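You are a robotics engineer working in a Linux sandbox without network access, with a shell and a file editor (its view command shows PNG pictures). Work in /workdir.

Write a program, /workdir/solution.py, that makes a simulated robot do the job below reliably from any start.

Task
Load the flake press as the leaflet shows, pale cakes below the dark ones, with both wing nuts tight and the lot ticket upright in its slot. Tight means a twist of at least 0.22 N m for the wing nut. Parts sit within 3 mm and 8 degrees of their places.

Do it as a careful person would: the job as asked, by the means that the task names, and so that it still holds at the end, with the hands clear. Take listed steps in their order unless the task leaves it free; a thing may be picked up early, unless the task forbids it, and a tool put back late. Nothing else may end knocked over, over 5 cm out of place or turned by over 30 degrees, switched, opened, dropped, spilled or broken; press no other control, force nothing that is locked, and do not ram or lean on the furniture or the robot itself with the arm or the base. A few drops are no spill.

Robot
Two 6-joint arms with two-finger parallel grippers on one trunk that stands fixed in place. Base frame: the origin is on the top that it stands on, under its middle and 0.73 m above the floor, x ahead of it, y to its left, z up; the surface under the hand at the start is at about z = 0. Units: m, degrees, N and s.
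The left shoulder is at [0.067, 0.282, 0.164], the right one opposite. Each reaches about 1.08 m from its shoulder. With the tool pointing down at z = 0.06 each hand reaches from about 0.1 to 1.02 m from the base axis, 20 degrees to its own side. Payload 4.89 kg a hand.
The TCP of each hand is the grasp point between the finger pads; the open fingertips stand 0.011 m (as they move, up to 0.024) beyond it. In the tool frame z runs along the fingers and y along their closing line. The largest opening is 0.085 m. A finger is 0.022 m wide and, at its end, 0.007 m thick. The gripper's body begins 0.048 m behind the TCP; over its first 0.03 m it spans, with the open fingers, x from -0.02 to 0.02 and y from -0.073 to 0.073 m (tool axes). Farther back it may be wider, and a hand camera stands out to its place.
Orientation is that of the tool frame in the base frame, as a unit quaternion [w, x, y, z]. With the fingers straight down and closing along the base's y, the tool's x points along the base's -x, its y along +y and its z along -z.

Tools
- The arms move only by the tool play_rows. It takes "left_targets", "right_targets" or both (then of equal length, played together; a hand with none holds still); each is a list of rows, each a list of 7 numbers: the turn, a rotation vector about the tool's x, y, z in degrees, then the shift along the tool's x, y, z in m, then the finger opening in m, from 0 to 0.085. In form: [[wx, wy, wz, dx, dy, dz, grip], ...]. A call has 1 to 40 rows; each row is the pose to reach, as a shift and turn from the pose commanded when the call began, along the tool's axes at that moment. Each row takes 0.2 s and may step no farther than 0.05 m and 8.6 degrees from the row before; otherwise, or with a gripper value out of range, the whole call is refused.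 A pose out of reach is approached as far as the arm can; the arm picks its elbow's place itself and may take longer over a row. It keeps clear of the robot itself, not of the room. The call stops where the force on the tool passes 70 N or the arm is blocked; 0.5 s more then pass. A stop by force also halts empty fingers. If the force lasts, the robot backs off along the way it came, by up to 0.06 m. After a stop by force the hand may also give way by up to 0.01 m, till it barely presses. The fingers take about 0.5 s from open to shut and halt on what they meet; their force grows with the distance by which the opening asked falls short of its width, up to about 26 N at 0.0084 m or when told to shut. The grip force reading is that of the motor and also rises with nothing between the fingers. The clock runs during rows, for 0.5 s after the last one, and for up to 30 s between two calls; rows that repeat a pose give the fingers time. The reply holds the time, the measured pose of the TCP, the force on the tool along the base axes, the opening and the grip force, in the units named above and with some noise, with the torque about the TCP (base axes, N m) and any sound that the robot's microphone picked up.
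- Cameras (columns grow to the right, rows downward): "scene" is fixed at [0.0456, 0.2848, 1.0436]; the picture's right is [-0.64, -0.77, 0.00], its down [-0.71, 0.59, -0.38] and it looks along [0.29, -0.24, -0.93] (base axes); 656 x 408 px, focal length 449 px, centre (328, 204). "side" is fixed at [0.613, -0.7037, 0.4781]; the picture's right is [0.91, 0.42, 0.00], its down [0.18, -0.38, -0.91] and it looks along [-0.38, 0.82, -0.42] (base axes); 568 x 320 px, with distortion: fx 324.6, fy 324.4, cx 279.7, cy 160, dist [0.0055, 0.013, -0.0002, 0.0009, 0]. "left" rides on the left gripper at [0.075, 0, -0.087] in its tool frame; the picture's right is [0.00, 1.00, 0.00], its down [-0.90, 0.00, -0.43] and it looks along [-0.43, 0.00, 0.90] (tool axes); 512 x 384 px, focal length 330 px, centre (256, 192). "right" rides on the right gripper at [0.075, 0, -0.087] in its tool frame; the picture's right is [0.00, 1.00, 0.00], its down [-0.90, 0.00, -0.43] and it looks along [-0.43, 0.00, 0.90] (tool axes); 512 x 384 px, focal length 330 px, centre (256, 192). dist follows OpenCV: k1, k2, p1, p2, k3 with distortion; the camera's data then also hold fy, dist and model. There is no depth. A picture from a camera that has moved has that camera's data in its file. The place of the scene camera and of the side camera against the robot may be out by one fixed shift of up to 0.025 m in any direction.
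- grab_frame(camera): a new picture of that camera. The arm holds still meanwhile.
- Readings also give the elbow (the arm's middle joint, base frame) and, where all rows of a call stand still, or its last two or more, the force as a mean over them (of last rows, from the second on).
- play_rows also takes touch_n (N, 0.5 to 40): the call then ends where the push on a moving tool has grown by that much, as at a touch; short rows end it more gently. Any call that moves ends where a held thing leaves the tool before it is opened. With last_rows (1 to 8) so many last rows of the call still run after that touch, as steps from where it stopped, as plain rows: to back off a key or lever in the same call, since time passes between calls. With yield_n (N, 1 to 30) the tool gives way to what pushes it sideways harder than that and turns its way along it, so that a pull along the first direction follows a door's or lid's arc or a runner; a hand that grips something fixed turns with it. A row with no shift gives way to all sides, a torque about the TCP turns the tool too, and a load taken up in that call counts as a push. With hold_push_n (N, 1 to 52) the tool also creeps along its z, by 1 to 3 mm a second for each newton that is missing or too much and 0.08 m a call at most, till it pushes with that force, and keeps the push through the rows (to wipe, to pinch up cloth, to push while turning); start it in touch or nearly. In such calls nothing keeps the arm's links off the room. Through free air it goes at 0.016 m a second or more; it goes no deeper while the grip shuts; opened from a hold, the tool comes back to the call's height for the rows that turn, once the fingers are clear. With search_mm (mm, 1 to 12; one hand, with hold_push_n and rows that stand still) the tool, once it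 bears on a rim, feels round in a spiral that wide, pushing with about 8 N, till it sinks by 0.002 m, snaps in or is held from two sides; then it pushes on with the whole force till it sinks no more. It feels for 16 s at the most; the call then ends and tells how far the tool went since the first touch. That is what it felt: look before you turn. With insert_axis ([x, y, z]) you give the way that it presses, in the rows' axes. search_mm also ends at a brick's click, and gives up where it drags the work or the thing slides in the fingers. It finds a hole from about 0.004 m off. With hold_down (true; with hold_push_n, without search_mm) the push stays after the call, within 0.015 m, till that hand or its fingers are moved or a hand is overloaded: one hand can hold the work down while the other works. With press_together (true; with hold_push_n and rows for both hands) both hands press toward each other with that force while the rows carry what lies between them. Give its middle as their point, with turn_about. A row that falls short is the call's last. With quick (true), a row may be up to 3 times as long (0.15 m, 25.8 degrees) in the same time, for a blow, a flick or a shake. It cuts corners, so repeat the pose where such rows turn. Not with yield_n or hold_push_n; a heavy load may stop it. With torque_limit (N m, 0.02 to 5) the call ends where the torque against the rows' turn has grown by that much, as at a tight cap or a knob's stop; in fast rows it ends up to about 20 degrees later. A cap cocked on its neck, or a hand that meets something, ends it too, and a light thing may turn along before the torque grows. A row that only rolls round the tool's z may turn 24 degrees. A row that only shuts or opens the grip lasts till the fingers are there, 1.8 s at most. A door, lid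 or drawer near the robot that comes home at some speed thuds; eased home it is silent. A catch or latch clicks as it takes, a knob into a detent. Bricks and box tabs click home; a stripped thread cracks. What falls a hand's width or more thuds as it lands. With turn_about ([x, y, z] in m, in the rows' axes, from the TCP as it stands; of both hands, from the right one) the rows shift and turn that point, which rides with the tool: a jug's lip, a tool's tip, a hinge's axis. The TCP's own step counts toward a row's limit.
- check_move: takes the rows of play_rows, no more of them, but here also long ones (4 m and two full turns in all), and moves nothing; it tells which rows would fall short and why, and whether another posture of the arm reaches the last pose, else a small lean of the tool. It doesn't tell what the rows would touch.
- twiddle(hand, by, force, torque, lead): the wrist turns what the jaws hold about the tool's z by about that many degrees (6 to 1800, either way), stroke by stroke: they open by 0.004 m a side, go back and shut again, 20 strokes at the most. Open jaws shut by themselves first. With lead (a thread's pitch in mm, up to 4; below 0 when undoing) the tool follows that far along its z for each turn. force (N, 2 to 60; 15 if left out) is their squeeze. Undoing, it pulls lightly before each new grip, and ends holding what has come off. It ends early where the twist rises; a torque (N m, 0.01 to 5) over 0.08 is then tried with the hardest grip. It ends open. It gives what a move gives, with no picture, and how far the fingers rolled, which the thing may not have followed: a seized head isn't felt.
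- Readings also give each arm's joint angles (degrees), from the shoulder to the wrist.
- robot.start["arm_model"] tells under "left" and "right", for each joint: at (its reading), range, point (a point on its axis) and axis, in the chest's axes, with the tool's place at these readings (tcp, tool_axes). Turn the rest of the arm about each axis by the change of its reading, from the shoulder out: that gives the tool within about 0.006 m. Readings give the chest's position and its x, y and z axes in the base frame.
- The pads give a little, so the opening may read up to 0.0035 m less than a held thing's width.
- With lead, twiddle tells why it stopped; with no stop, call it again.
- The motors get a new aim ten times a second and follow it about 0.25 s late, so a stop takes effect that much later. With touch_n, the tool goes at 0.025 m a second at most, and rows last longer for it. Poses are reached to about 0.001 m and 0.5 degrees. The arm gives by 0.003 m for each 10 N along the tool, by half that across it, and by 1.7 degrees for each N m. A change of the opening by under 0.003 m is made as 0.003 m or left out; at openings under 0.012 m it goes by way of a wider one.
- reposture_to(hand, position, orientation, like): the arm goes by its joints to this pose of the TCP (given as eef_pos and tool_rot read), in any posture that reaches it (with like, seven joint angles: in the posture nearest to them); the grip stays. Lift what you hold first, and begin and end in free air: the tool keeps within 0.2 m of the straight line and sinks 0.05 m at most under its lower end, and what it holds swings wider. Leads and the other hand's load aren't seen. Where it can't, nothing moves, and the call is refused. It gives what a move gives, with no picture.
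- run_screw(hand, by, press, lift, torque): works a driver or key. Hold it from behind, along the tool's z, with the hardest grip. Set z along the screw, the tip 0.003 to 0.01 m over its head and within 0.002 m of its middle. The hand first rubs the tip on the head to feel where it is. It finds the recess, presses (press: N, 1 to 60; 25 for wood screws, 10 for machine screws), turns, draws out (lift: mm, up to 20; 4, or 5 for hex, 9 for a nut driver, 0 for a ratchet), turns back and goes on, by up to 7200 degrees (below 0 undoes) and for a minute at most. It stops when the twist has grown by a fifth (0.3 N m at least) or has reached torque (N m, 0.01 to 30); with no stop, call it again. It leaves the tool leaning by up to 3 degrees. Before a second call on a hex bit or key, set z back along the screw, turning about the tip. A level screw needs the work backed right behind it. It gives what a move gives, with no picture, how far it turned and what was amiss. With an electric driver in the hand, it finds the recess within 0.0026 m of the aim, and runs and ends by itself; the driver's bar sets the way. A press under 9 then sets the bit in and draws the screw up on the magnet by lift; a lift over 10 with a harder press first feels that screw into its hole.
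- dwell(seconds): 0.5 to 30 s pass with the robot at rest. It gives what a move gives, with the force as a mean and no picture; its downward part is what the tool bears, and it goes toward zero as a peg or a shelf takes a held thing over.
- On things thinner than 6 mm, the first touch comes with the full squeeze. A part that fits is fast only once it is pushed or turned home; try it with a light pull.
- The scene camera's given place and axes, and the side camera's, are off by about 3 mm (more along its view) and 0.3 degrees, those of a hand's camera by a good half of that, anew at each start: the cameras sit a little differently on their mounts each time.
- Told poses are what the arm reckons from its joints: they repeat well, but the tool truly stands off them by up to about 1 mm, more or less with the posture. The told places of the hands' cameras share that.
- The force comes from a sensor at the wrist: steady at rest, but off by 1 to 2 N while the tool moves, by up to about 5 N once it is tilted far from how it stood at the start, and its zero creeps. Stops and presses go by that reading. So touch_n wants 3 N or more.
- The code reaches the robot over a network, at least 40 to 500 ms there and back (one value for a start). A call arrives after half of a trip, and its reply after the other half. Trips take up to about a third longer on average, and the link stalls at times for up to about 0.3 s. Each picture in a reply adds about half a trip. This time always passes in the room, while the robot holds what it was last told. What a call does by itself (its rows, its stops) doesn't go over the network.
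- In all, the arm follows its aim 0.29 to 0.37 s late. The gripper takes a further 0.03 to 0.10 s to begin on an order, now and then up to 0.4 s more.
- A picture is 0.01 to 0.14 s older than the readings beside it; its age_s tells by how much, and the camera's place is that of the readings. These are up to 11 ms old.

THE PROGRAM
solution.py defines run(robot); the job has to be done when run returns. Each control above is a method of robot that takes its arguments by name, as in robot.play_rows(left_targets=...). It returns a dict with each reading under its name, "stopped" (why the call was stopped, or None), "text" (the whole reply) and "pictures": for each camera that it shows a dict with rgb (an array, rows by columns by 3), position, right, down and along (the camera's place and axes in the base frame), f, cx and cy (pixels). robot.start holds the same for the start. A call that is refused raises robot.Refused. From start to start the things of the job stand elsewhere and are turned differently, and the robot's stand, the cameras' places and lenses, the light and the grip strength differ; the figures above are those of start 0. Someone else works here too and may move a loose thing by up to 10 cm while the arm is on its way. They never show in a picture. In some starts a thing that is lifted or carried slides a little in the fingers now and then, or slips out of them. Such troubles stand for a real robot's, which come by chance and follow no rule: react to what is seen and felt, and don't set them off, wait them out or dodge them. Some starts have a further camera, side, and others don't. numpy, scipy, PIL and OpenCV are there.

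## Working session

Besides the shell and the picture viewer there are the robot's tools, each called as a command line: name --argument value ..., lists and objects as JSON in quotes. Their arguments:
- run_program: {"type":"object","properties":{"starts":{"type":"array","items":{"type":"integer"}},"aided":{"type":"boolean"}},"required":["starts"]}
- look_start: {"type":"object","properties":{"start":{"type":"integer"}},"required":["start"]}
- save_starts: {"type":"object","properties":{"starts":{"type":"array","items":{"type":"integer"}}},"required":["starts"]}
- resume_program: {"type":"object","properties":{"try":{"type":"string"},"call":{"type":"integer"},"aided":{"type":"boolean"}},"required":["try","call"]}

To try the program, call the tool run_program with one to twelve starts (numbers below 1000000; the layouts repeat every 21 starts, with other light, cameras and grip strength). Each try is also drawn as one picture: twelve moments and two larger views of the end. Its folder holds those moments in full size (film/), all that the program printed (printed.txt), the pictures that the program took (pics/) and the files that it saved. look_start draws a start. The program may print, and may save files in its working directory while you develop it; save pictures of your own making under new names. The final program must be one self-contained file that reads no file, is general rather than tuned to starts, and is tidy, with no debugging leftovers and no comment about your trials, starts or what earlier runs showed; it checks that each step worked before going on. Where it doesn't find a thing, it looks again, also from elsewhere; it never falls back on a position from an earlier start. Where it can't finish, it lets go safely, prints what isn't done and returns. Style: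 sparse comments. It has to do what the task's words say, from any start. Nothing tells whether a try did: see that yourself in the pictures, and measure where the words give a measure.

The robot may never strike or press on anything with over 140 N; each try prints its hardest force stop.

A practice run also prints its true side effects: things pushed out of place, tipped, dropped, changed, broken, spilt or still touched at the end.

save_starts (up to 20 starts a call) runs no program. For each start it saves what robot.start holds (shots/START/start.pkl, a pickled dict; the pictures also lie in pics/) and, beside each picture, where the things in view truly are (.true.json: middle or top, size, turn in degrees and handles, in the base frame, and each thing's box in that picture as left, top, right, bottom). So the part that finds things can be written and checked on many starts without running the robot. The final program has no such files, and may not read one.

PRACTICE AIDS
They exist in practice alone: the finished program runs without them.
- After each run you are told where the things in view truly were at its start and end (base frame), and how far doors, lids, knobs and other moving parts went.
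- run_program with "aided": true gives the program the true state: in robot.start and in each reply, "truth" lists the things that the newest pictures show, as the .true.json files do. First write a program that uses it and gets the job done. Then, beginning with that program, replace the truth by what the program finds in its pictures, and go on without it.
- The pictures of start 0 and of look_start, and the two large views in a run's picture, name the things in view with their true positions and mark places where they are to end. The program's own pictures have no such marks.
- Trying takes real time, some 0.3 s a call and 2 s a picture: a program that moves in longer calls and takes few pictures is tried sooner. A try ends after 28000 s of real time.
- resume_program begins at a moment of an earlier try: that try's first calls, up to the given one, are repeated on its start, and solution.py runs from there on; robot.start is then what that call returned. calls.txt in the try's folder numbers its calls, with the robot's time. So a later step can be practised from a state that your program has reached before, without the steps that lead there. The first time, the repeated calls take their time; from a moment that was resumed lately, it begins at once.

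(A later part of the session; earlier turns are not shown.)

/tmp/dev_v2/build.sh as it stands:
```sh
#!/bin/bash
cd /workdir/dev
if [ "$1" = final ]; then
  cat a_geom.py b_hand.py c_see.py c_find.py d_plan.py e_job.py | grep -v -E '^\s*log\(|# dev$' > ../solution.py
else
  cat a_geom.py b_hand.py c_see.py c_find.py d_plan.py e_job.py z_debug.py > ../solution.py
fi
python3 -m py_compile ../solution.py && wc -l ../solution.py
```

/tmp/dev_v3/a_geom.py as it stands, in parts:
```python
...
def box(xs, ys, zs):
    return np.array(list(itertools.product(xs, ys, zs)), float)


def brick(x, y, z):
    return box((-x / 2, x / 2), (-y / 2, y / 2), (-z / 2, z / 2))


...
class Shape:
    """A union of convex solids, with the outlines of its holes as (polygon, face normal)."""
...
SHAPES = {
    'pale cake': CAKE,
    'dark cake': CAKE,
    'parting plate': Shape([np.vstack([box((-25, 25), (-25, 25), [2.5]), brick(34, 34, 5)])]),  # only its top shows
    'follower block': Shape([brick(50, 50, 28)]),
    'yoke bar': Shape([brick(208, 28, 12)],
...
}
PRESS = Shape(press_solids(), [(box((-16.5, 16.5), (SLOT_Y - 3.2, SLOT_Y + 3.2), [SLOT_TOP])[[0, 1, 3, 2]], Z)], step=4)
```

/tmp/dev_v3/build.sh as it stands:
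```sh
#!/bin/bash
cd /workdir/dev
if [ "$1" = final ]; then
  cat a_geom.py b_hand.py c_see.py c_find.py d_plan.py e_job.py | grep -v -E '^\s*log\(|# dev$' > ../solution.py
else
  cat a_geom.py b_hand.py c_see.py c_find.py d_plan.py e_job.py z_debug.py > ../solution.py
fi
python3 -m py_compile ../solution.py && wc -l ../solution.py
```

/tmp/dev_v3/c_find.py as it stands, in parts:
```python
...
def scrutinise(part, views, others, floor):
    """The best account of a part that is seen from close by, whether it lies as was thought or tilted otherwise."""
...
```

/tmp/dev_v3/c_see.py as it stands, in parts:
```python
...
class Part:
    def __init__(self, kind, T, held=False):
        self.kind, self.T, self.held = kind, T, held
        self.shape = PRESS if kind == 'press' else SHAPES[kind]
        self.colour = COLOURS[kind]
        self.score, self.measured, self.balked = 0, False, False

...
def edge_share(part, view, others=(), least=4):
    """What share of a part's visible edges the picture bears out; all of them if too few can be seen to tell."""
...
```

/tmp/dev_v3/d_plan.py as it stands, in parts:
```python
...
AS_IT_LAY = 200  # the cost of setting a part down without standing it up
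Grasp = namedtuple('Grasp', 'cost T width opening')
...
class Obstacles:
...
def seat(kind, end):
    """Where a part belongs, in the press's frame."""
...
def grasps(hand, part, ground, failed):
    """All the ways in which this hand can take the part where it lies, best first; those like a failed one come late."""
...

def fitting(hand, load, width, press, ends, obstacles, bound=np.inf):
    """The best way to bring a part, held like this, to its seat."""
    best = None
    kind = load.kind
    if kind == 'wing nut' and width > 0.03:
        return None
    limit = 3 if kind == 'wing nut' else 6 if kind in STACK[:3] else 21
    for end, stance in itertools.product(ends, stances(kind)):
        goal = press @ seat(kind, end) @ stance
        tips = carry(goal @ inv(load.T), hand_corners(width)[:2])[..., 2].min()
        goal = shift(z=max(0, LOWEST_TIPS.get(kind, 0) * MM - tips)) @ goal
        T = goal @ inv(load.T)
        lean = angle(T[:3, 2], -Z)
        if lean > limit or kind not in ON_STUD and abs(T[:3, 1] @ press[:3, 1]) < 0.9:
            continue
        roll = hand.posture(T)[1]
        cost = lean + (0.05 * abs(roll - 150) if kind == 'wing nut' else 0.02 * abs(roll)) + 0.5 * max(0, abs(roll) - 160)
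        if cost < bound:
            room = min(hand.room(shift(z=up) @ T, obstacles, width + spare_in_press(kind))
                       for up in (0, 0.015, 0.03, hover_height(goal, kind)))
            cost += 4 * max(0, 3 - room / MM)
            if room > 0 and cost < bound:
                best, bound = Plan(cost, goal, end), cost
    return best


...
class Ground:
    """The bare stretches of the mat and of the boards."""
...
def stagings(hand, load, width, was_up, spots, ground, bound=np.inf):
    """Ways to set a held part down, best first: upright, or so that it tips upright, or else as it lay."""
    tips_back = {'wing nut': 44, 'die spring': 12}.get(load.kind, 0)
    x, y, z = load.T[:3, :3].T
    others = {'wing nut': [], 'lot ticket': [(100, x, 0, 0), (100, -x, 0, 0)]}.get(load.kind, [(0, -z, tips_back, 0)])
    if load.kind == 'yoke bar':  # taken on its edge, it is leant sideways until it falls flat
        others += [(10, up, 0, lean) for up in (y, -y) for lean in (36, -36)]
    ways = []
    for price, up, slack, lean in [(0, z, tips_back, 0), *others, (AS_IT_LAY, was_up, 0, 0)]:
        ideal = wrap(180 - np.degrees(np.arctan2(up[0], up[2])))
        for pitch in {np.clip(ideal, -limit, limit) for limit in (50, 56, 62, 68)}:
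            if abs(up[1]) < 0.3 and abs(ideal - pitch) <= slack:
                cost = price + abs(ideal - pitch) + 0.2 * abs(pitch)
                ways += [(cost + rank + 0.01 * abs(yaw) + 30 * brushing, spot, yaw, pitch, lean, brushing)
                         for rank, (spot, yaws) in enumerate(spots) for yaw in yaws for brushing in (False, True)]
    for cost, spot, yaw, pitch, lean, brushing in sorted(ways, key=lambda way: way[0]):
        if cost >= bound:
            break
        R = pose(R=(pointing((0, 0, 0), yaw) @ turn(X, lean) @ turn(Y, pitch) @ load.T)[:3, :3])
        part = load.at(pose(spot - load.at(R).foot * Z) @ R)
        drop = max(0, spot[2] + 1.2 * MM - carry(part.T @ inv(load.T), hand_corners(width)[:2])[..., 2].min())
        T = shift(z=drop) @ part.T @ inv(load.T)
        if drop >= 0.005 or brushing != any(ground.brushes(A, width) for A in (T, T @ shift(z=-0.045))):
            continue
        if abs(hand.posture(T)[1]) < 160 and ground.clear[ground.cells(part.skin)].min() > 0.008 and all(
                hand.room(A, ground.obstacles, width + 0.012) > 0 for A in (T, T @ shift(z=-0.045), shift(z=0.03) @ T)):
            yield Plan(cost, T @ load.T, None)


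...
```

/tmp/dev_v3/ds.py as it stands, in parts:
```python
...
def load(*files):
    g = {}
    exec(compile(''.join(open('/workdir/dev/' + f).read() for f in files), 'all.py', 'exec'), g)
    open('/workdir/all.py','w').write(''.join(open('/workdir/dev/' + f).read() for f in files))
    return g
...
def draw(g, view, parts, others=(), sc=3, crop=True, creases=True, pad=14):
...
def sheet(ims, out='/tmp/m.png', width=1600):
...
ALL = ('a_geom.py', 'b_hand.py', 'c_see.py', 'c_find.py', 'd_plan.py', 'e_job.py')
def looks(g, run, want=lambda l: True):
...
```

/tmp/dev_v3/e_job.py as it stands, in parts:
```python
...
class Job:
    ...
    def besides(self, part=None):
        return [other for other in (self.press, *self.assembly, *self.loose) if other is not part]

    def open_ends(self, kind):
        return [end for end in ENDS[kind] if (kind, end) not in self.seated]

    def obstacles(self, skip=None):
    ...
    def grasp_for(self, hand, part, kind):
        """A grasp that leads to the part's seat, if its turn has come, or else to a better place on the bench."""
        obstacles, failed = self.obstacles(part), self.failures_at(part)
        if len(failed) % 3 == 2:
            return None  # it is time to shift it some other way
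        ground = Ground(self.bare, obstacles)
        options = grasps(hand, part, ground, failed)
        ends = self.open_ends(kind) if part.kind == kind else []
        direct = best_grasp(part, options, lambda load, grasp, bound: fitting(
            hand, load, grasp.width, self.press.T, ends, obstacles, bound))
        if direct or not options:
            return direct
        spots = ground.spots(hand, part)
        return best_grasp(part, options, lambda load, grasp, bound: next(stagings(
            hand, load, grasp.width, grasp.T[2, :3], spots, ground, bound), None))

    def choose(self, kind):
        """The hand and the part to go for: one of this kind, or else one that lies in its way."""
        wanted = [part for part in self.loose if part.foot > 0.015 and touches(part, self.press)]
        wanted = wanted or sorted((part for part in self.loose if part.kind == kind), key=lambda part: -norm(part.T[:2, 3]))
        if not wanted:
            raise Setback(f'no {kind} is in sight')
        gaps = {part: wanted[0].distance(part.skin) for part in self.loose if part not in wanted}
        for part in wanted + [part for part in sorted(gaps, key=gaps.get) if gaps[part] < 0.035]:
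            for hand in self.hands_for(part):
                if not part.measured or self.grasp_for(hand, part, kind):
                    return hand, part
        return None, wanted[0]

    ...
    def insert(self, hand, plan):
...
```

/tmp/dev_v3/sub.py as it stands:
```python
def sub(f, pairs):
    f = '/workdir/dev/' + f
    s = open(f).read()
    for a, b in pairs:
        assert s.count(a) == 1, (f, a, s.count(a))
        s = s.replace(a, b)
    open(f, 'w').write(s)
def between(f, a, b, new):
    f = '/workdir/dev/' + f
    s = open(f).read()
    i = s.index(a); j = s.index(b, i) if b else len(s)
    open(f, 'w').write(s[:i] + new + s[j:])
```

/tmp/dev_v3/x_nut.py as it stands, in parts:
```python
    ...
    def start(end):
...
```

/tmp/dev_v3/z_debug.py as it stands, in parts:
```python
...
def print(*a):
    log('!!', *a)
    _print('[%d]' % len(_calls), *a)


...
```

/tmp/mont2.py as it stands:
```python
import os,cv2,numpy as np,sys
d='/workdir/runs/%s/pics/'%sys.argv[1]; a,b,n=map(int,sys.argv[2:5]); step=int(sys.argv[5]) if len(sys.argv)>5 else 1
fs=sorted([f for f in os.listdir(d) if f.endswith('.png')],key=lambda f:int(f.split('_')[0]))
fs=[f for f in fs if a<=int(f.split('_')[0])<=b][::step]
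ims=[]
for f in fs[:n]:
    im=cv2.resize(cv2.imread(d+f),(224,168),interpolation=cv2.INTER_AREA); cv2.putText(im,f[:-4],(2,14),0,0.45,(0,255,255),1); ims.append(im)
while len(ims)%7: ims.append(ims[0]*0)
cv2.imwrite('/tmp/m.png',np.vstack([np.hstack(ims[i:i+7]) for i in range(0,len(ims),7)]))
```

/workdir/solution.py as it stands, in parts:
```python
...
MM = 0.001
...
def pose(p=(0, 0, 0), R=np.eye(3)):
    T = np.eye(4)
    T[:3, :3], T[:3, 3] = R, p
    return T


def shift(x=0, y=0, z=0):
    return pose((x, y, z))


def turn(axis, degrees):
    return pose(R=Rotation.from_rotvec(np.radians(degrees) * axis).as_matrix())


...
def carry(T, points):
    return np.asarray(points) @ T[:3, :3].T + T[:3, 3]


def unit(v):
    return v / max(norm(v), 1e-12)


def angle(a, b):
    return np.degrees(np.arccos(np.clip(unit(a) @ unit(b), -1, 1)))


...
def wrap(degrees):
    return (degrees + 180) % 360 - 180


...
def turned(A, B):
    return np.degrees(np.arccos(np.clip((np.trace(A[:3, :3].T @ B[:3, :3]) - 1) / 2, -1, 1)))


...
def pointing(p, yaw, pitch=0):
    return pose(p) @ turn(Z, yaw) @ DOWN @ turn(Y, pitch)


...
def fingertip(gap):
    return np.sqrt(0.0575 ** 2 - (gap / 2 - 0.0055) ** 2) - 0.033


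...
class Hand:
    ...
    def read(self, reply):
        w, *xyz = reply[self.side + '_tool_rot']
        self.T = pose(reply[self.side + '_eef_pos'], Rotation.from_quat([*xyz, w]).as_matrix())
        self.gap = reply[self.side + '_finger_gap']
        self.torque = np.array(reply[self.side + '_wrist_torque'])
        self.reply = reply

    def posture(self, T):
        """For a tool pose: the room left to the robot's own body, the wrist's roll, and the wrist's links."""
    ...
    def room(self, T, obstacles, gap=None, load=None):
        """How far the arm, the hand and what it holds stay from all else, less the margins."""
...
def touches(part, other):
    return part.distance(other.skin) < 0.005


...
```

```bash
cd /workdir/dev && python3 - <<'E'
from sub import sub
sub('d_plan.py', [
('''def fitting(hand, load, width, press, ends, obstacles, bound=np.inf):''',
'''def pinches(hand, part, ground, failed):
    """Ways to take a part that is lodged in the press by whatever sticks out of it, best first."""
    found, skin = [], part.skin
    axes = list(part.T[:3, :3].T)
    if part.kind == 'die spring':
        axes += [(part.T @ turn(Z, yaw))[:3, 0] for yaw in (30, 60, 120, 150)]
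    for axis, sign, pitch, aside in itertools.product(axes, (1, -1), (0, 15, -15, 30, -30, 45, -45), (0, 0.007, -0.007)):
        down = unit(axis * axis[2] - Z)
        R = pose(R=np.column_stack([sign * np.cross(axis, down), sign * axis, down])) @ turn(Y, pitch)
        lean = angle(R[:3, 2], -Z)
        local = carry(inv(R), skin)
        for bite in (0.016, 0.012, 0.008, 0.005) * int(lean < 52):
            tip = local[:, 2].min() + bite
            x = local[local[:, 2] < tip, 0].mean() + aside
            across = local[(local[:, 2] < tip) & (np.abs(local[:, 0] - x) < 0.011), 1]
            width = np.ptp(across) if len(across) else 0
            if not 0.003 < width < 0.07 or bite > np.ptp(local[:, 2]):
                continue
            T = R @ shift(x, across.min() + width / 2, tip - fingertip(width))
            if min(hand.room(T @ shift(z=-back), ground.obstacles, width + spare)
                   for back, spare in ((0, 0), (0, 0.01), (0.015, 0.01), (0.045, 0.01))) > 0:
                cost = 0.3 * lean + (3 * (0.016 - bite) + abs(aside)) / MM + 60 * sum(turned(T, other) < 20 for other in failed)
                found.append(Grasp(cost + 0.01 * abs(hand.posture(T)[1]), T, width, width + 0.01))
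                break
    return sorted(found, key=lambda grasp: grasp.cost)


def fitting(hand, load, width, press, ends, obstacles, bound=np.inf):'''),
('''    if kind == 'wing nut' and width > 0.03:
        return None''', '''    if kind == 'wing nut' and not 0.01 < width < 0.03:
        return None'''),
('''    for price, up, slack, lean in [(0, z, tips_back, 0), *others, (AS_IT_LAY, was_up, 0, 0)]:
        ideal = wrap(180 - np.degrees(np.arctan2(up[0], up[2])))
        for pitch in {np.clip(ideal, -limit, limit) for limit in (50, 56, 62, 68)}:
            if abs(up[1]) < 0.3 and abs(ideal - pitch) <= slack:
''', '''    for price, up, slack, lean in [(0, z, tips_back, 0), *others, (AS_IT_LAY, was_up * (1, 0, 1), 0, slant)]:
        ideal = wrap(180 - np.degrees(np.arctan2(up[0], up[2])))
        for pitch in {np.clip(ideal, -limit, limit) for limit in (50, 56, 62, 68)}:
            if abs(up[1]) < 0.3 and abs(ideal - pitch) <= slack:
'''),
('''    ways = []
    for price''', '''    slant, ways = np.degrees(np.arcsin(was_up[1])) * (abs(was_up[1]) > 0.3), []
    for price'''),
])
sub('e_job.py', [
('''        options = grasps(hand, part, ground, failed)
''', '''        options = grasps(hand, part, ground, failed)
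        if not options and self.on_press(part):
            options = pinches(hand, part, ground, failed)
'''),
('''        wanted = [part for part in self.loose if part.foot > 0.015 and touches(part, self.press)]
''', '''        wanted = list(filter(self.on_press, self.loose))
'''),
('''    def open_ends(self, kind):''', '''    def on_press(self, part):
        return part.foot > 0.015 and touches(part, self.press)

    def open_ends(self, kind):'''),
])
E
./build.sh && cd .. && python3 - <<'E'
import re
src=open('solution.py').read().split('import pickle, traceback')[0]
exec(src)
# check the sign of the sideways lean
for lean,pitch in ((30,0),(-20,25)):
    R=pointing((0,0,0),40)@turn(X,lean)@turn(Y,pitch)
    up=R[2,:3]
    print(lean,pitch,np.degrees(np.arcsin(up[1])),wrap(180-np.degrees(np.arctan2(up[0],up[2]))))
E
cat > /tmp/pre_pale.py <<'E'

_check = Job.check_seats
def _preseat(self, views):
    if not self.seated:
        for end in (-1, 1):
            self.seated['pale cake', end] = seat('pale cake', end)
    _check(self, views)
Job.check_seats = _preseat
_next = Job.next_step
Job.next_step = lambda self: None if not self.open_ends('parting plate') else _next(self)
MOST_SETBACKS = 5
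E
cat /tmp/pre_pale.py >> solution.py
```

```text
1827 ../solution.py
30 0 -29.999999999999996 0.0
-20 25 19.999999999999996 24.99999999999997
```

```bash
cd /workdir/dev && python3 - <<'E'
from sub import sub
sub('d_plan.py', [("slant, ways = np.degrees(np.arcsin(was_up[1]))", "slant, ways = -np.degrees(np.arcsin(was_up[1]))")])
E
./build.sh && cat /tmp/pre_pale.py >> ../solution.py
```

```text
1827 ../solution.py
```

resume_program --try "063_start600003" --call 211

```text
start 600003: the program ran to its end; ended at 818 s after 231 calls; force stops 0; side effects: none; picture: runs/064_start600003/film.png
truly, at the start (base frame, m): press bed middle [0.281, 0.114, 0.065], turned -1.0 degrees; pale leaf cake middle [0.217, 0.391, 0.019], turned 51.0 degrees; dark leaf cake middle [0.322, 0.411, 0.019], turned -41.0 degrees; parting plate middle [0.303, -0.091, 0.023], turned -88.0 degrees; follower block middle [0.408, 0.296, 0.025], turned 67.0 degrees; die spring middle [0.256, 0.212, 0.024], turned -175.0 degrees; pale leaf cake middle [0.214, 0.282, 0.019], turned 138.0 degrees; dark leaf cake middle [0.322, 0.325, 0.019], turned -59.0 degrees; parting plate middle [0.306, -0.176, 0.023], turned -88.0 degrees; follower block middle [0.412, 0.211, 0.025], turned 0.0 degrees; die spring middle [0.303, 0.216, 0.024], turned 82.0 degrees; yoke bar middle [0.394, -0.152, 0.017], turned -88.0 degrees; lot ticket middle [0.312, -0.241, 0.036], turned -178.0 degrees; wing nut middle [0.198, -0.101, 0.022], turned -97.0 degrees; wing nut middle [0.217, -0.162, 0.022], turned -161.0 degrees; flake press leaflet middle [0.586, 0.041, 0.133], turned -95.0 degrees
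truly, at the end (base frame, m): press bed middle [0.281, 0.114, 0.065], turned -1.0 degrees; pale leaf cake middle [0.245, 0.114, 0.026], turned 89.0 degrees; dark leaf cake middle [0.322, 0.411, 0.019], turned -41.0 degrees; parting plate middle [0.111, 0.128, 0.025], turned -173.0 degrees; follower block middle [0.408, 0.296, 0.025], turned 67.0 degrees; die spring middle [0.256, 0.212, 0.024], turned -175.0 degrees; pale leaf cake middle [0.317, 0.114, 0.026], turned 89.0 degrees; dark leaf cake middle [0.279, 0.359, 0.019], turned -59.0 degrees; parting plate middle [0.318, 0.113, 0.037], turned 179.0 degrees; follower block middle [0.412, 0.211, 0.025], turned 0.0 degrees; die spring middle [0.303, 0.216, 0.024], turned 82.0 degrees; yoke bar middle [0.394, -0.152, 0.017], turned -88.0 degrees; lot ticket middle [0.312, -0.241, 0.036], turned -178.0 degrees; wing nut middle [0.198, -0.101, 0.022], turned -97.0 degrees; wing nut middle [0.217, -0.162, 0.022], turned -161.0 degrees; filter flannel middle [0.425, -0.403, 0.02], its own corners [[0.413, -0.408, 0.001], [0.348, -0.49, 0.01], [0.378, -0.491, 0.041], [0.548, -0.341, 0.001]], 26% lying open
[25] Setback: no parting plate is in sight.
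[69] Setback: the parting plate has slipped out of the fingers.
[113] Setback: the parting plate is not where it was seen.
[171] Setback: the parting plate is not where it was seen.
[226] Setback: no hand can take the parting plate.
[231] Not done: 1 x parting plate not in place, 2 x dark cake not in place, 2 x follower block not in place, 1 x yoke bar not in place, 2 x die spring not in place, 2 x wing nut not in place, 1 x lot ticket not in place, wing nuts not tight
```

```bash
cd /workdir; cut -c1-330 runs/064_start600003/log.txt; python3 /tmp/mont2.py 064_start600003 0 1000 56
```

```text
[25] press right 3 <[281.4, 114.0, 0.0] yaw -1.0 tilt 0.0> 0.631 [-1.0, 0.9, 1.4, 0.3, -0.2, -0.1]
[25]   seated? parting plate -1 [-0.2, 2.2, 4.3] 12.94 0.1663
[25]   seated? parting plate 1 [0.0, -0.2, -0.3] 1.373 0.8136
[25] survey ((dark cake <[322.5, 411.9, 19.0] yaw 49.1 tilt 0.0> 0.7054) (dark cake <[278.8, 360.3, 19.0] yaw 30.4 tilt 0.0> 0.6965) (follower block <[412.1, 211.0, 25.0] yaw -0.4 tilt 0.0> 0.877) (follower block <[408.0, 296.2, 25.0] yaw -23.0 tilt 0.0> 0.8608) (yoke bar <[392.6, -152.6, 17.0] yaw 92.3 tilt 0.0> 0.7869) (die sp
[25] == parting plate None
[25] !! Setback: no parting plate is in sight.
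[49] press left 3 <[282.3, 113.4, -0.0] yaw -1.0 tilt 0.0> 0.7493 [0.7, -0.2, 1.2, -0.1, -0.1, -0.0]
[49]   seated? parting plate -1 [-0.2, 0.7, -3.7] 1.599 0.06371
[49] survey ((parting plate <[230.9, 123.6, 55.6] yaw -6.0 tilt 61.3> 0.5287) (dark cake <[323.8, 411.4, 19.0] yaw 48.9 tilt 0.0> 0.6918) (dark cake <[280.1, 359.9, 19.0] yaw 30.5 tilt 0.0> 0.6738) (follower block <[412.5, 211.6, 25.0] yaw -0.4 tilt 0.0> 0.8789) (follower block <[408.8, 296.4, 25.0] yaw 67.1 tilt 0.0> 0.8688) (y
[49] == parting plate None
[58]   inspect 3 (<[232.9, 118.4, 58.0] yaw -5.0 tilt 48.1> 0.4798)
[58]   grasp 208.2 <[235.8, 132.3, 84.0] yaw 85.5 tilt 164.9> 0.0484
[62]   pre-grasp [-1.4, -0.9, -0.0] 2.061 0.4181
[68]   gripped 0.0499 37 [0.0, -0.3, 0.1]
[69]   STOP stopped in row 3 (left hand): the held thing left the tool; the commanded pose is now the measured one
[69] !! Setback: the parting plate has slipped out of the fingers.
[107] press right 3 <[281.3, 113.9, -0.0] yaw -1.0 tilt 0.0> 0.6635 [-1.0, 0.9, 1.4, 0.3, -0.2, -0.1]
[107]   seated? parting plate -1 [-0.2, -0.8, -5.1] 4.138 -0.03383
[107] survey ((parting plate <[553.5, -216.3, 23.6] yaw 141.1 tilt 72.7> 0.7447) (dark cake <[279.9, 360.3, 19.0] yaw 30.3 tilt 0.0> 0.7548) (dark cake <[323.6, 411.6, 19.0] yaw 49.0 tilt 0.0> 0.7438) (follower block <[412.4, 211.6, 25.0] yaw -0.6 tilt 0.0> 0.9069) (follower block <[409.1, 296.5, 25.0] yaw 67.0 tilt 0.0> 0.8689)
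[107] == parting plate None
[113]   inspect 2 None
[113] !! Setback: the parting plate is not where it was seen.
[151] press left 3 <[282.4, 113.5, -0.0] yaw -1.0 tilt 0.0> 0.7389 [0.7, -0.2, 1.2, -0.1, -0.1, -0.0]
[151]   seated? parting plate -1 [-0.2, 0.5, -6.1] 2.633 -0.02366
[151] survey ((parting plate <[518.0, -187.2, 24.3] yaw -40.4 tilt 72.3> 0.7329) (dark cake <[279.8, 360.2, 19.0] yaw 30.4 tilt 0.0> 0.7468) (dark cake <[323.6, 411.6, 19.0] yaw 49.1 tilt 0.0> 0.7425) (follower block <[412.3, 211.5, 25.0] yaw -0.6 tilt 0.0> 0.9049) (follower block <[409.0, 296.4, 25.0] yaw 66.9 tilt 0.0> 0.8758)
[151] == parting plate None
[162] press right 3 <[281.3, 113.8, -0.0] yaw -1.0 tilt 0.0> 0.6616 [-1.0, 0.9, 1.4, 0.3, -0.2, -0.1]
[171]   inspect 3 None
[171] !! Setback: the parting plate is not where it was seen.
[209] press left 3 <[282.3, 113.4, -0.0] yaw -1.0 tilt 0.0> 0.7412 [0.7, -0.2, 1.2, -0.1, -0.1, -0.0]
[209]   seated? parting plate -1 [-0.3, 0.4, -5.3] 1.572 -0.039
[209] survey ((parting plate <[541.0, -206.2, 23.5] yaw 140.7 tilt 72.8> 0.7891) (dark cake <[279.9, 360.0, 19.0] yaw 30.3 tilt 0.0> 0.7517) (dark cake <[323.6, 411.4, 19.0] yaw 49.0 tilt 0.0> 0.7447) (follower block <[412.4, 211.3, 25.0] yaw -0.8 tilt 0.0> 0.9073) (follower block <[409.1, 296.2, 25.0] yaw 66.8 tilt 0.0> 0.8764)
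[209] == parting plate None
[220] press right 3 <[281.2, 113.7, -0.0] yaw -1.0 tilt 0.0> 0.6559 [-1.0, 0.9, 1.4, 0.3, -0.2, -0.1]
[226]   inspect 2 (<[532.0, -166.0, 25.0] yaw 174.9 tilt 90.0> 0.4494)
[226] == parting plate None
[226] !! Setback: no hand can take the parting plate.
[231] !! Not done: 1 x parting plate not in place, 2 x dark cake not in place, 2 x follower block not in place, 1 x yoke bar not in place, 2 x die spring not in place, 2 x wing nut not in place, 1 x lot ticket not in place, wing nuts not tight
```

View /tmp/m.png

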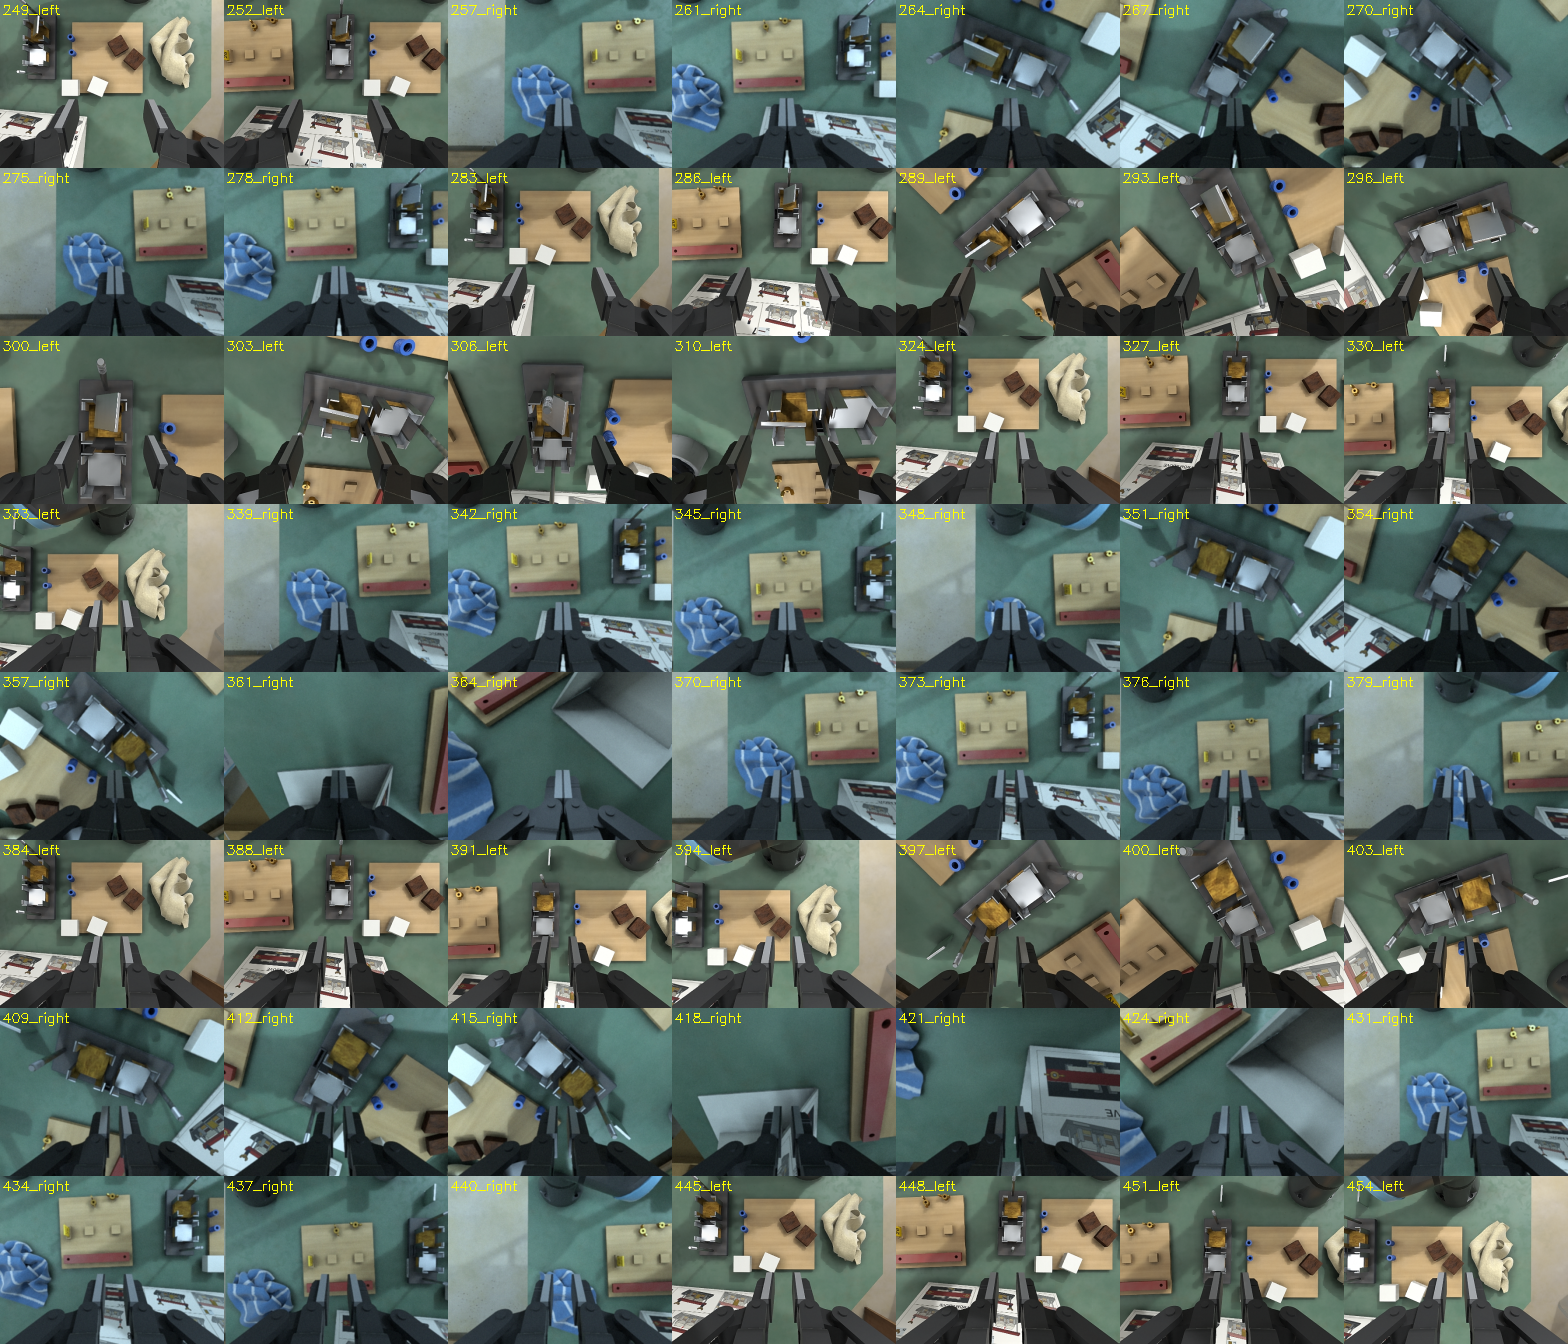

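```bash
cd /workdir && cat dev/ds.py | head -60; ls /tmp/*.py | tr '\n' ' '
```

```text
import pickle, glob, os, types
import numpy as np
NAMES = {'pale leaf cake': 'pale cake', 'dark leaf cake': 'dark cake'}
def load(*files):
    g = {}
    exec(compile(''.join(open('/workdir/dev/' + f).read() for f in files), 'all.py', 'exec'), g)
    open('/workdir/all.py','w').write(''.join(open('/workdir/dev/' + f).read() for f in files))
    return g
def sets():
    for f in sorted(glob.glob('/workdir/runs/009_*/data.pkl') + glob.glob('/workdir/runs/010_*/data.pkl')):
        yield int(f.split('start')[1].split('/')[0]), *pickle.load(open(f, 'rb'))
class H:
    def __init__(s, side): s.side, s.mount, s.cast, s.load = side, np.eye(4), None, None
def mkview(g, hands, d):
    h = hands[d['side']]; h.T, h.gap = d['T'], d['gap']
    v = g['View'](d['pic'], h); v.raw = d['pic']['rgb']; return v
def draw(g, view, parts, others=(), sc=3, crop=True, creases=True, pad=14):
    import cv2
    im = cv2.resize(view.raw[..., ::-1], None, fx=sc, fy=sc, interpolation=cv2.INTER_CUBIC); allp = []
    for p in parts:
        w, px, n, rim, L = g['contour'](p, view, [o for o in others if o is not p], creases); allp.append(px)
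        for q, r in zip((px + 0.5) * sc - 0.5, rim): cv2.circle(im, tuple((q * 4).round().astype(int).tolist()), 4, (0, 0, 255) if r else (0, 255, 255), -1, cv2.LINE_AA, 2)
    allp = np.vstack(allp) if allp else []
    if crop and len(allp):
        a = ((allp.min(0) - pad) * sc).clip(0).astype(int); b = ((allp.max(0) + pad) * sc).astype(int); im = im[a[1]:b[1], a[0]:b[0]]
    return im
def sheet(ims, out='/tmp/m.png', width=1600):
    import cv2
    rows = [[]]; x = 0
    for im in ims:
        if x + im.shape[1] > width and rows[-1]: rows.append([]); x = 0
        rows[-1].append(im); x += im.shape[1]
    R = []
    for r in rows:
        h = max(i.shape[0] for i in r); r = np.hstack([np.pad(i, ((0, h - i.shape[0]), (0, 0), (0, 0))) for i in r]); R.append(np.pad(r, ((0, 0), (0, max(0, width - r.shape[1])), (0, 0)))[:, :width])
    cv2.imwrite(out, np.vstack(R))
ALL = ('a_geom.py', 'b_hand.py', 'c_see.py', 'c_find.py', 'd_plan.py', 'e_job.py')
def looks(g, run, want=lambda l: True):
    import cv2
    d = glob.glob('/workdir/runs/' + run)[0]
    for l in pickle.load(open(d + '/looks.pkl', 'rb')):
        if not want(l): continue
        h = H(l['side']); h.T, h.gap, h.mount, h.cast = l['T'], l['gap'], l['mount'], l['cast']
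        h.load = l['load'] and g['Part'](*l['load'], True)
        rgb = cv2.imdecode(l['pic']['rgb'], 1)
        v = g['View'](dict(l['pic'], rgb=rgb), h); v.raw = rgb
        if l['press'] is not None:
            l['P'] = g['Part']('press', l['press']); l['A'] = [g['Part'](k, l['press'] @ T) for (k, _), T in l['seated'].items()]
        l['L'] = [g['Part'](*p) for p in l['loose']]
        yield l, v
/tmp/calls.py /tmp/col.py /tmp/final_v1.py /tmp/final_v2.py /tmp/final_v3.py /tmp/hook.py /tmp/hook2.py /tmp/hook3.py /tmp/keep.py /tmp/mont2.py /tmp/p1.py /tmp/p2.py /tmp/pre_pale.py /tmp/preseat.py /tmp/probe1.py /tmp/s137.py /tmp/sc.py /tmp/solution_keep.py /tmp/sum.py /tmp/sweep.py /tmp/t.py /tmp/t1.py /tmp/t10.py /tmp/t11.py /tmp/t12.py /tmp/t2.py /tmp/t20.py /tmp/t21.py /tmp/t22.py /tmp/t23.py /tmp/t3.py /tmp/t30.py /tmp/t31.py /tmp/t32.py /tmp/t33.py /tmp/t34.py /tmp/t35.py /tmp/t4.py /tmp/t40.py /tmp/t41.py /tmp/t5.py /tmp/t50.py /tmp/t51.py /tmp/t52.py /tmp/t53.py /tmp/t54.py /tmp/t55.py /tmp/t56.py /tmp/t6.py /tmp/t60.py /tmp/t61.py /tmp/t62.py /tmp/t63.py /tmp/t64.py /tmp/t7.py /tmp/t8.py /tmp/t9.py 
```

```bash
cd /workdir/dev && cat > /tmp/u1.py <<'E'
import sys; sys.path.insert(0,'/workdir/dev')
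from ds import *
g=load(*ALL); globals().update({k:v for k,v in g.items() if not k.startswith('__') and k not in ('load','draw','sheet')})
L=list(looks(g,'064_*',lambda l:49<l['call']<=58))
views=[v for l,v in L]; l=L[0][0]
others=[l['P'],*l['A']]
part=Part(*l['part'])
obst=Obstacles([(np.zeros((1,3)),0)],l['boards'])
ims=[]
def show(p):
    print(p.T[:3,3].round(4)*1000, p.T[:3,2].round(2), round(angle(p.T[:3,2],Z),1), round(p.score,2), [round(edge_share(p,v,others),2) for v in views])
    for v in views: ims.append(draw(g,v,[p],others,sc=3,pad=30))
a=scrutinise(part,views,others,obst.floor); show(a)
g['SHAPES']['parting plate']=Shape([brick(50,50,5)])
b=scrutinise(Part(*l['part']),views,others,obst.floor); show(b)
sheet(ims,width=1300)
E
python3 /tmp/u1.py
```

```text
[232.9 118.4  58. ] [-0.04 -0.74  0.67] 48.1 0.48 [np.float64(0.72), np.float64(0.42), np.float64(0.77)]
[232.9 116.4  55.4] [-0.06 -0.79  0.62] 52.0 0.48 [np.float64(0.84), np.float64(0.74), np.float64(0.77)]
```

View /tmp/m.png

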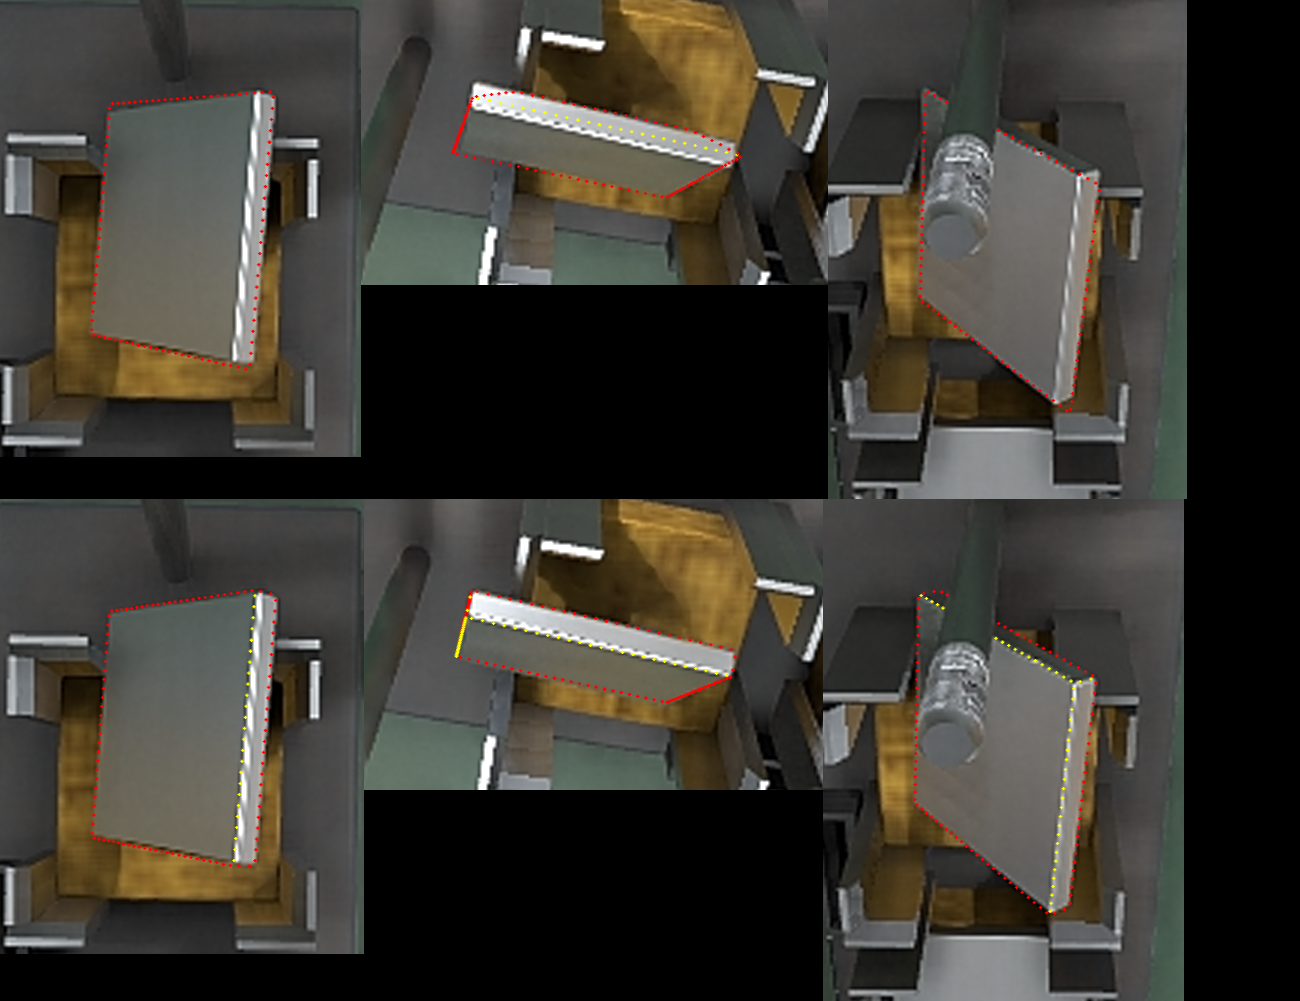

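```bash
cd /workdir/dev && python3 - <<'E'
from sub import sub
sub('a_geom.py', [
("""    'parting plate': Shape([np.vstack([box((-25, 25), (-25, 25), [2.5]), brick(34, 34, 5)])]),  # only its top shows
""", """    'parting plate': Shape([brick(50, 50, 5)]),
"""),
("""PRESS = Shape(""", """FLAT_PLATE = Shape([np.vstack([box((-25, 25), (-25, 25), [2.5]), brick(34, 34, 5)])])  # only its top shows
PRESS = Shape("""),
])
sub('c_see.py', [
("""        self.shape = PRESS if kind == 'press' else SHAPES[kind]
""", """        self.shape = PRESS if kind == 'press' else FLAT_PLATE if kind == 'parting plate' and abs(T[2, 2]) > 0.9 else SHAPES[kind]
"""),
])
E
grep -n "\.T = \|\.T, .* = " c_*.py d_plan.py e_job.py | grep -v "self.T = \|hand" 
cat > /tmp/u2.py <<'E'
import sys,time; sys.path.insert(0,'/workdir/dev')
from ds import *
g=load(*ALL); globals().update({k:v for k,v in g.items() if not k.startswith('__') and k not in ('load','draw','sheet','looks')})
import types
def mkjob(run,l):
    calls=pickle.load(open(glob.glob('/workdir/runs/'+run)[0]+'/calls.pkl','rb'))
    st=pickle.load(open(glob.glob('/workdir/shots/*/start.pkl')[0],'rb'))
    rep=[r for n,k,r in calls[:l['call']] if isinstance(r,dict) and 'left_eef_pos' in r][-1]
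    st=dict(st,**{k:v for k,v in rep.items() if k.startswith(('left_','right_','chest'))})
    job=Job(types.SimpleNamespace(start=st,Refused=KeyError))
    job.press=l['P']; job.seated=l['seated']; job.loose=l['L']; job.stands=l['stands']; job.boards=l['boards']; job.leaflet=l['leaflet']; job.bare=l['bare']
    return job
def fmt(T): return '%s z %s y %s'%((T[:3,3]*1000).round(1),T[:3,2].round(2),T[:3,1].round(2))
if __name__=='__main__':
    L=list(looks(g,'064_*',lambda l:49<l['call']<=58))
    views=[v for l,v in L]; l=L[0][0]
    job=mkjob('064_*',l); part=job.loose[0]
    seen=scrutinise(part,views,job.besides(part),job.obstacles().floor); print(fmt(seen.T),seen.score)
    part=job.loose[0]=seen
    print('leaflet',job.leaflet)
    for hand in job.hands:
        ground=Ground(job.bare,job.obstacles(part)); t=time.time()
        print(hand.side,len(grasps(hand,part,ground,[])))
        P=pinches(hand,part,ground,[])
        for p in P[:14]: print('  ',round(p.cost,1),round(p.width,4),fmt(p.T),(inv(p.T)@part.T)[:3,3].round(4))
        print(len(P),time.time()-t); gr=job.grasp_for(hand,part,part.kind); print(gr and (gr.cost,gr.width,fmt(gr.T)),time.time()-t)
E
python3 /tmp/u2.py
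```

```text
c_find.py:86:        part.T = part.T @ turn(X, 180)
c_see.py:16:        self.kind, self.T, self.held = kind, T, held
e_job.py:155:        part.T, part.measured = (print_on_top(seen, views, others) if part.kind == 'lot ticket' else seen).T, True
e_job.py:213:        part.T, part.measured = end @ inv(start) @ part.T, False
[232.9 116.4  55.4] z [-0.06 -0.79  0.62] y [0.05 0.61 0.79] 0.4842578190990665
leaflet [[ 0.46904902 -0.1518496   0.        ]
 [ 0.51295098  0.2658496   0.        ]
 [ 0.66099175 -0.17202359  0.265     ]
 [ 0.7048937   0.2456756   0.265     ]
 [ 0.66099175 -0.17202359  0.        ]
 [ 0.7048937   0.2456756   0.        ]]
left 0
   5.2 0.05 [234.1 130.4  81.7] z [-0.02 -0.26 -0.97] y [ 1.   -0.08 -0.  ] [-0.0067 -0.      0.0291]
   5.6 0.05 [234.1 130.4  81.7] z [-0.02 -0.26 -0.97] y [-1.    0.08  0.  ] [0.0067 0.     0.0291]
   9.8 0.05 [234.3 133.4  80.4] z [-0.04 -0.5  -0.87] y [ 1.   -0.08 -0.  ] [-0.0023 -0.      0.0302]
   10.0 0.05 [234.3 133.4  80.4] z [-0.04 -0.5  -0.87] y [-1.    0.08  0.  ] [0.0023 0.     0.0302]
   12.2 0.05 [234.6 137.1  79.9] z [-0.02 -0.26 -0.97] y [ 1.   -0.08 -0.  ] [-0.0137 -0.      0.0291]
   12.3 0.005 [245.  138.6  85. ] z [-0.3  -0.57 -0.76] y [ 0.06  0.79 -0.62] [0.0003 0.     0.039 ]
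   12.6 0.05 [234.6 137.1  79.9] z [-0.02 -0.26 -0.97] y [-1.    0.08  0.  ] [0.0137 0.     0.0291]
   13.8 0.005 [245.  138.6  85. ] z [-0.3  -0.57 -0.76] y [-0.06 -0.79  0.62] [-0.0003 -0.      0.039 ]
   19.3 0.005 [251.7 137.   83.6] z [-0.3  -0.57 -0.76] y [ 0.06  0.79 -0.62] [0.0073 0.     0.039 ]
   20.8 0.005 [251.7 137.   83.6] z [-0.3  -0.57 -0.76] y [-0.06 -0.79  0.62] [-0.0073  0.      0.039 ]
   21.3 0.005 [253.1 138.6  85.7] z [-0.54 -0.49 -0.68] y [ 0.06  0.79 -0.62] [-0.0033 -0.      0.0425]
   22.7 0.005 [253.1 138.6  85.7] z [-0.54 -0.49 -0.68] y [-0.06 -0.79  0.62] [0.0033 0.     0.0425]
   28.9 0.05 [235.  141.7  80.2] z [-0.04 -0.5  -0.87] y [ 1.   -0.08 -0.  ] [-0.0096 -0.      0.0342]
   28.9 0.05 [235.  141.7  80.2] z [-0.04 -0.5  -0.87] y [-1.    0.08  0.  ] [0.0096 0.     0.0342]
18 3.045736789703369
(np.float64(208.19867462687134), np.float64(0.05000000000000007), '[234.1 130.4  81.7] z [-0.02 -0.26 -0.97] y [ 1.   -0.08 -0.  ]') 6.324781179428101
right 0
   4.7 0.05 [234.1 130.4  81.7] z [-0.02 -0.26 -0.97] y [-1.    0.08  0.  ] [0.0067 0.     0.0291]
   6.1 0.05 [234.1 130.4  81.7] z [-0.02 -0.26 -0.97] y [ 1.   -0.08 -0.  ] [-0.0067 -0.      0.0291]
   11.7 0.05 [234.6 137.1  79.9] z [-0.02 -0.26 -0.97] y [-1.    0.08  0.  ] [0.0137 0.     0.0291]
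   13.1 0.05 [234.6 137.1  79.9] z [-0.02 -0.26 -0.97] y [ 1.   -0.08 -0.  ] [-0.0137 -0.      0.0291]
   21.7 0.005 [253.1 138.6  85.7] z [-0.54 -0.49 -0.68] y [ 0.06  0.79 -0.62] [-0.0033 -0.      0.0425]
   22.2 0.005 [253.1 138.6  85.7] z [-0.54 -0.49 -0.68] y [-0.06 -0.79  0.62] [0.0033 0.     0.0425]
   31.3 0.05 [234.6 136.4  89.7] z [-0.  0. -1.] y [-1.    0.08  0.  ] [0.0201 0.     0.0343]
   32.6 0.05 [234.6 136.4  89.7] z [-0.  0. -1.] y [ 1.   -0.08 -0.  ] [-0.0201 -0.      0.0343]
8 2.789231538772583
(np.float64(207.73172099408356), np.float64(0.05000000000000007), '[234.1 130.4  81.7] z [-0.02 -0.26 -0.97] y [-1.    0.08  0.  ]') 5.928246736526489
```

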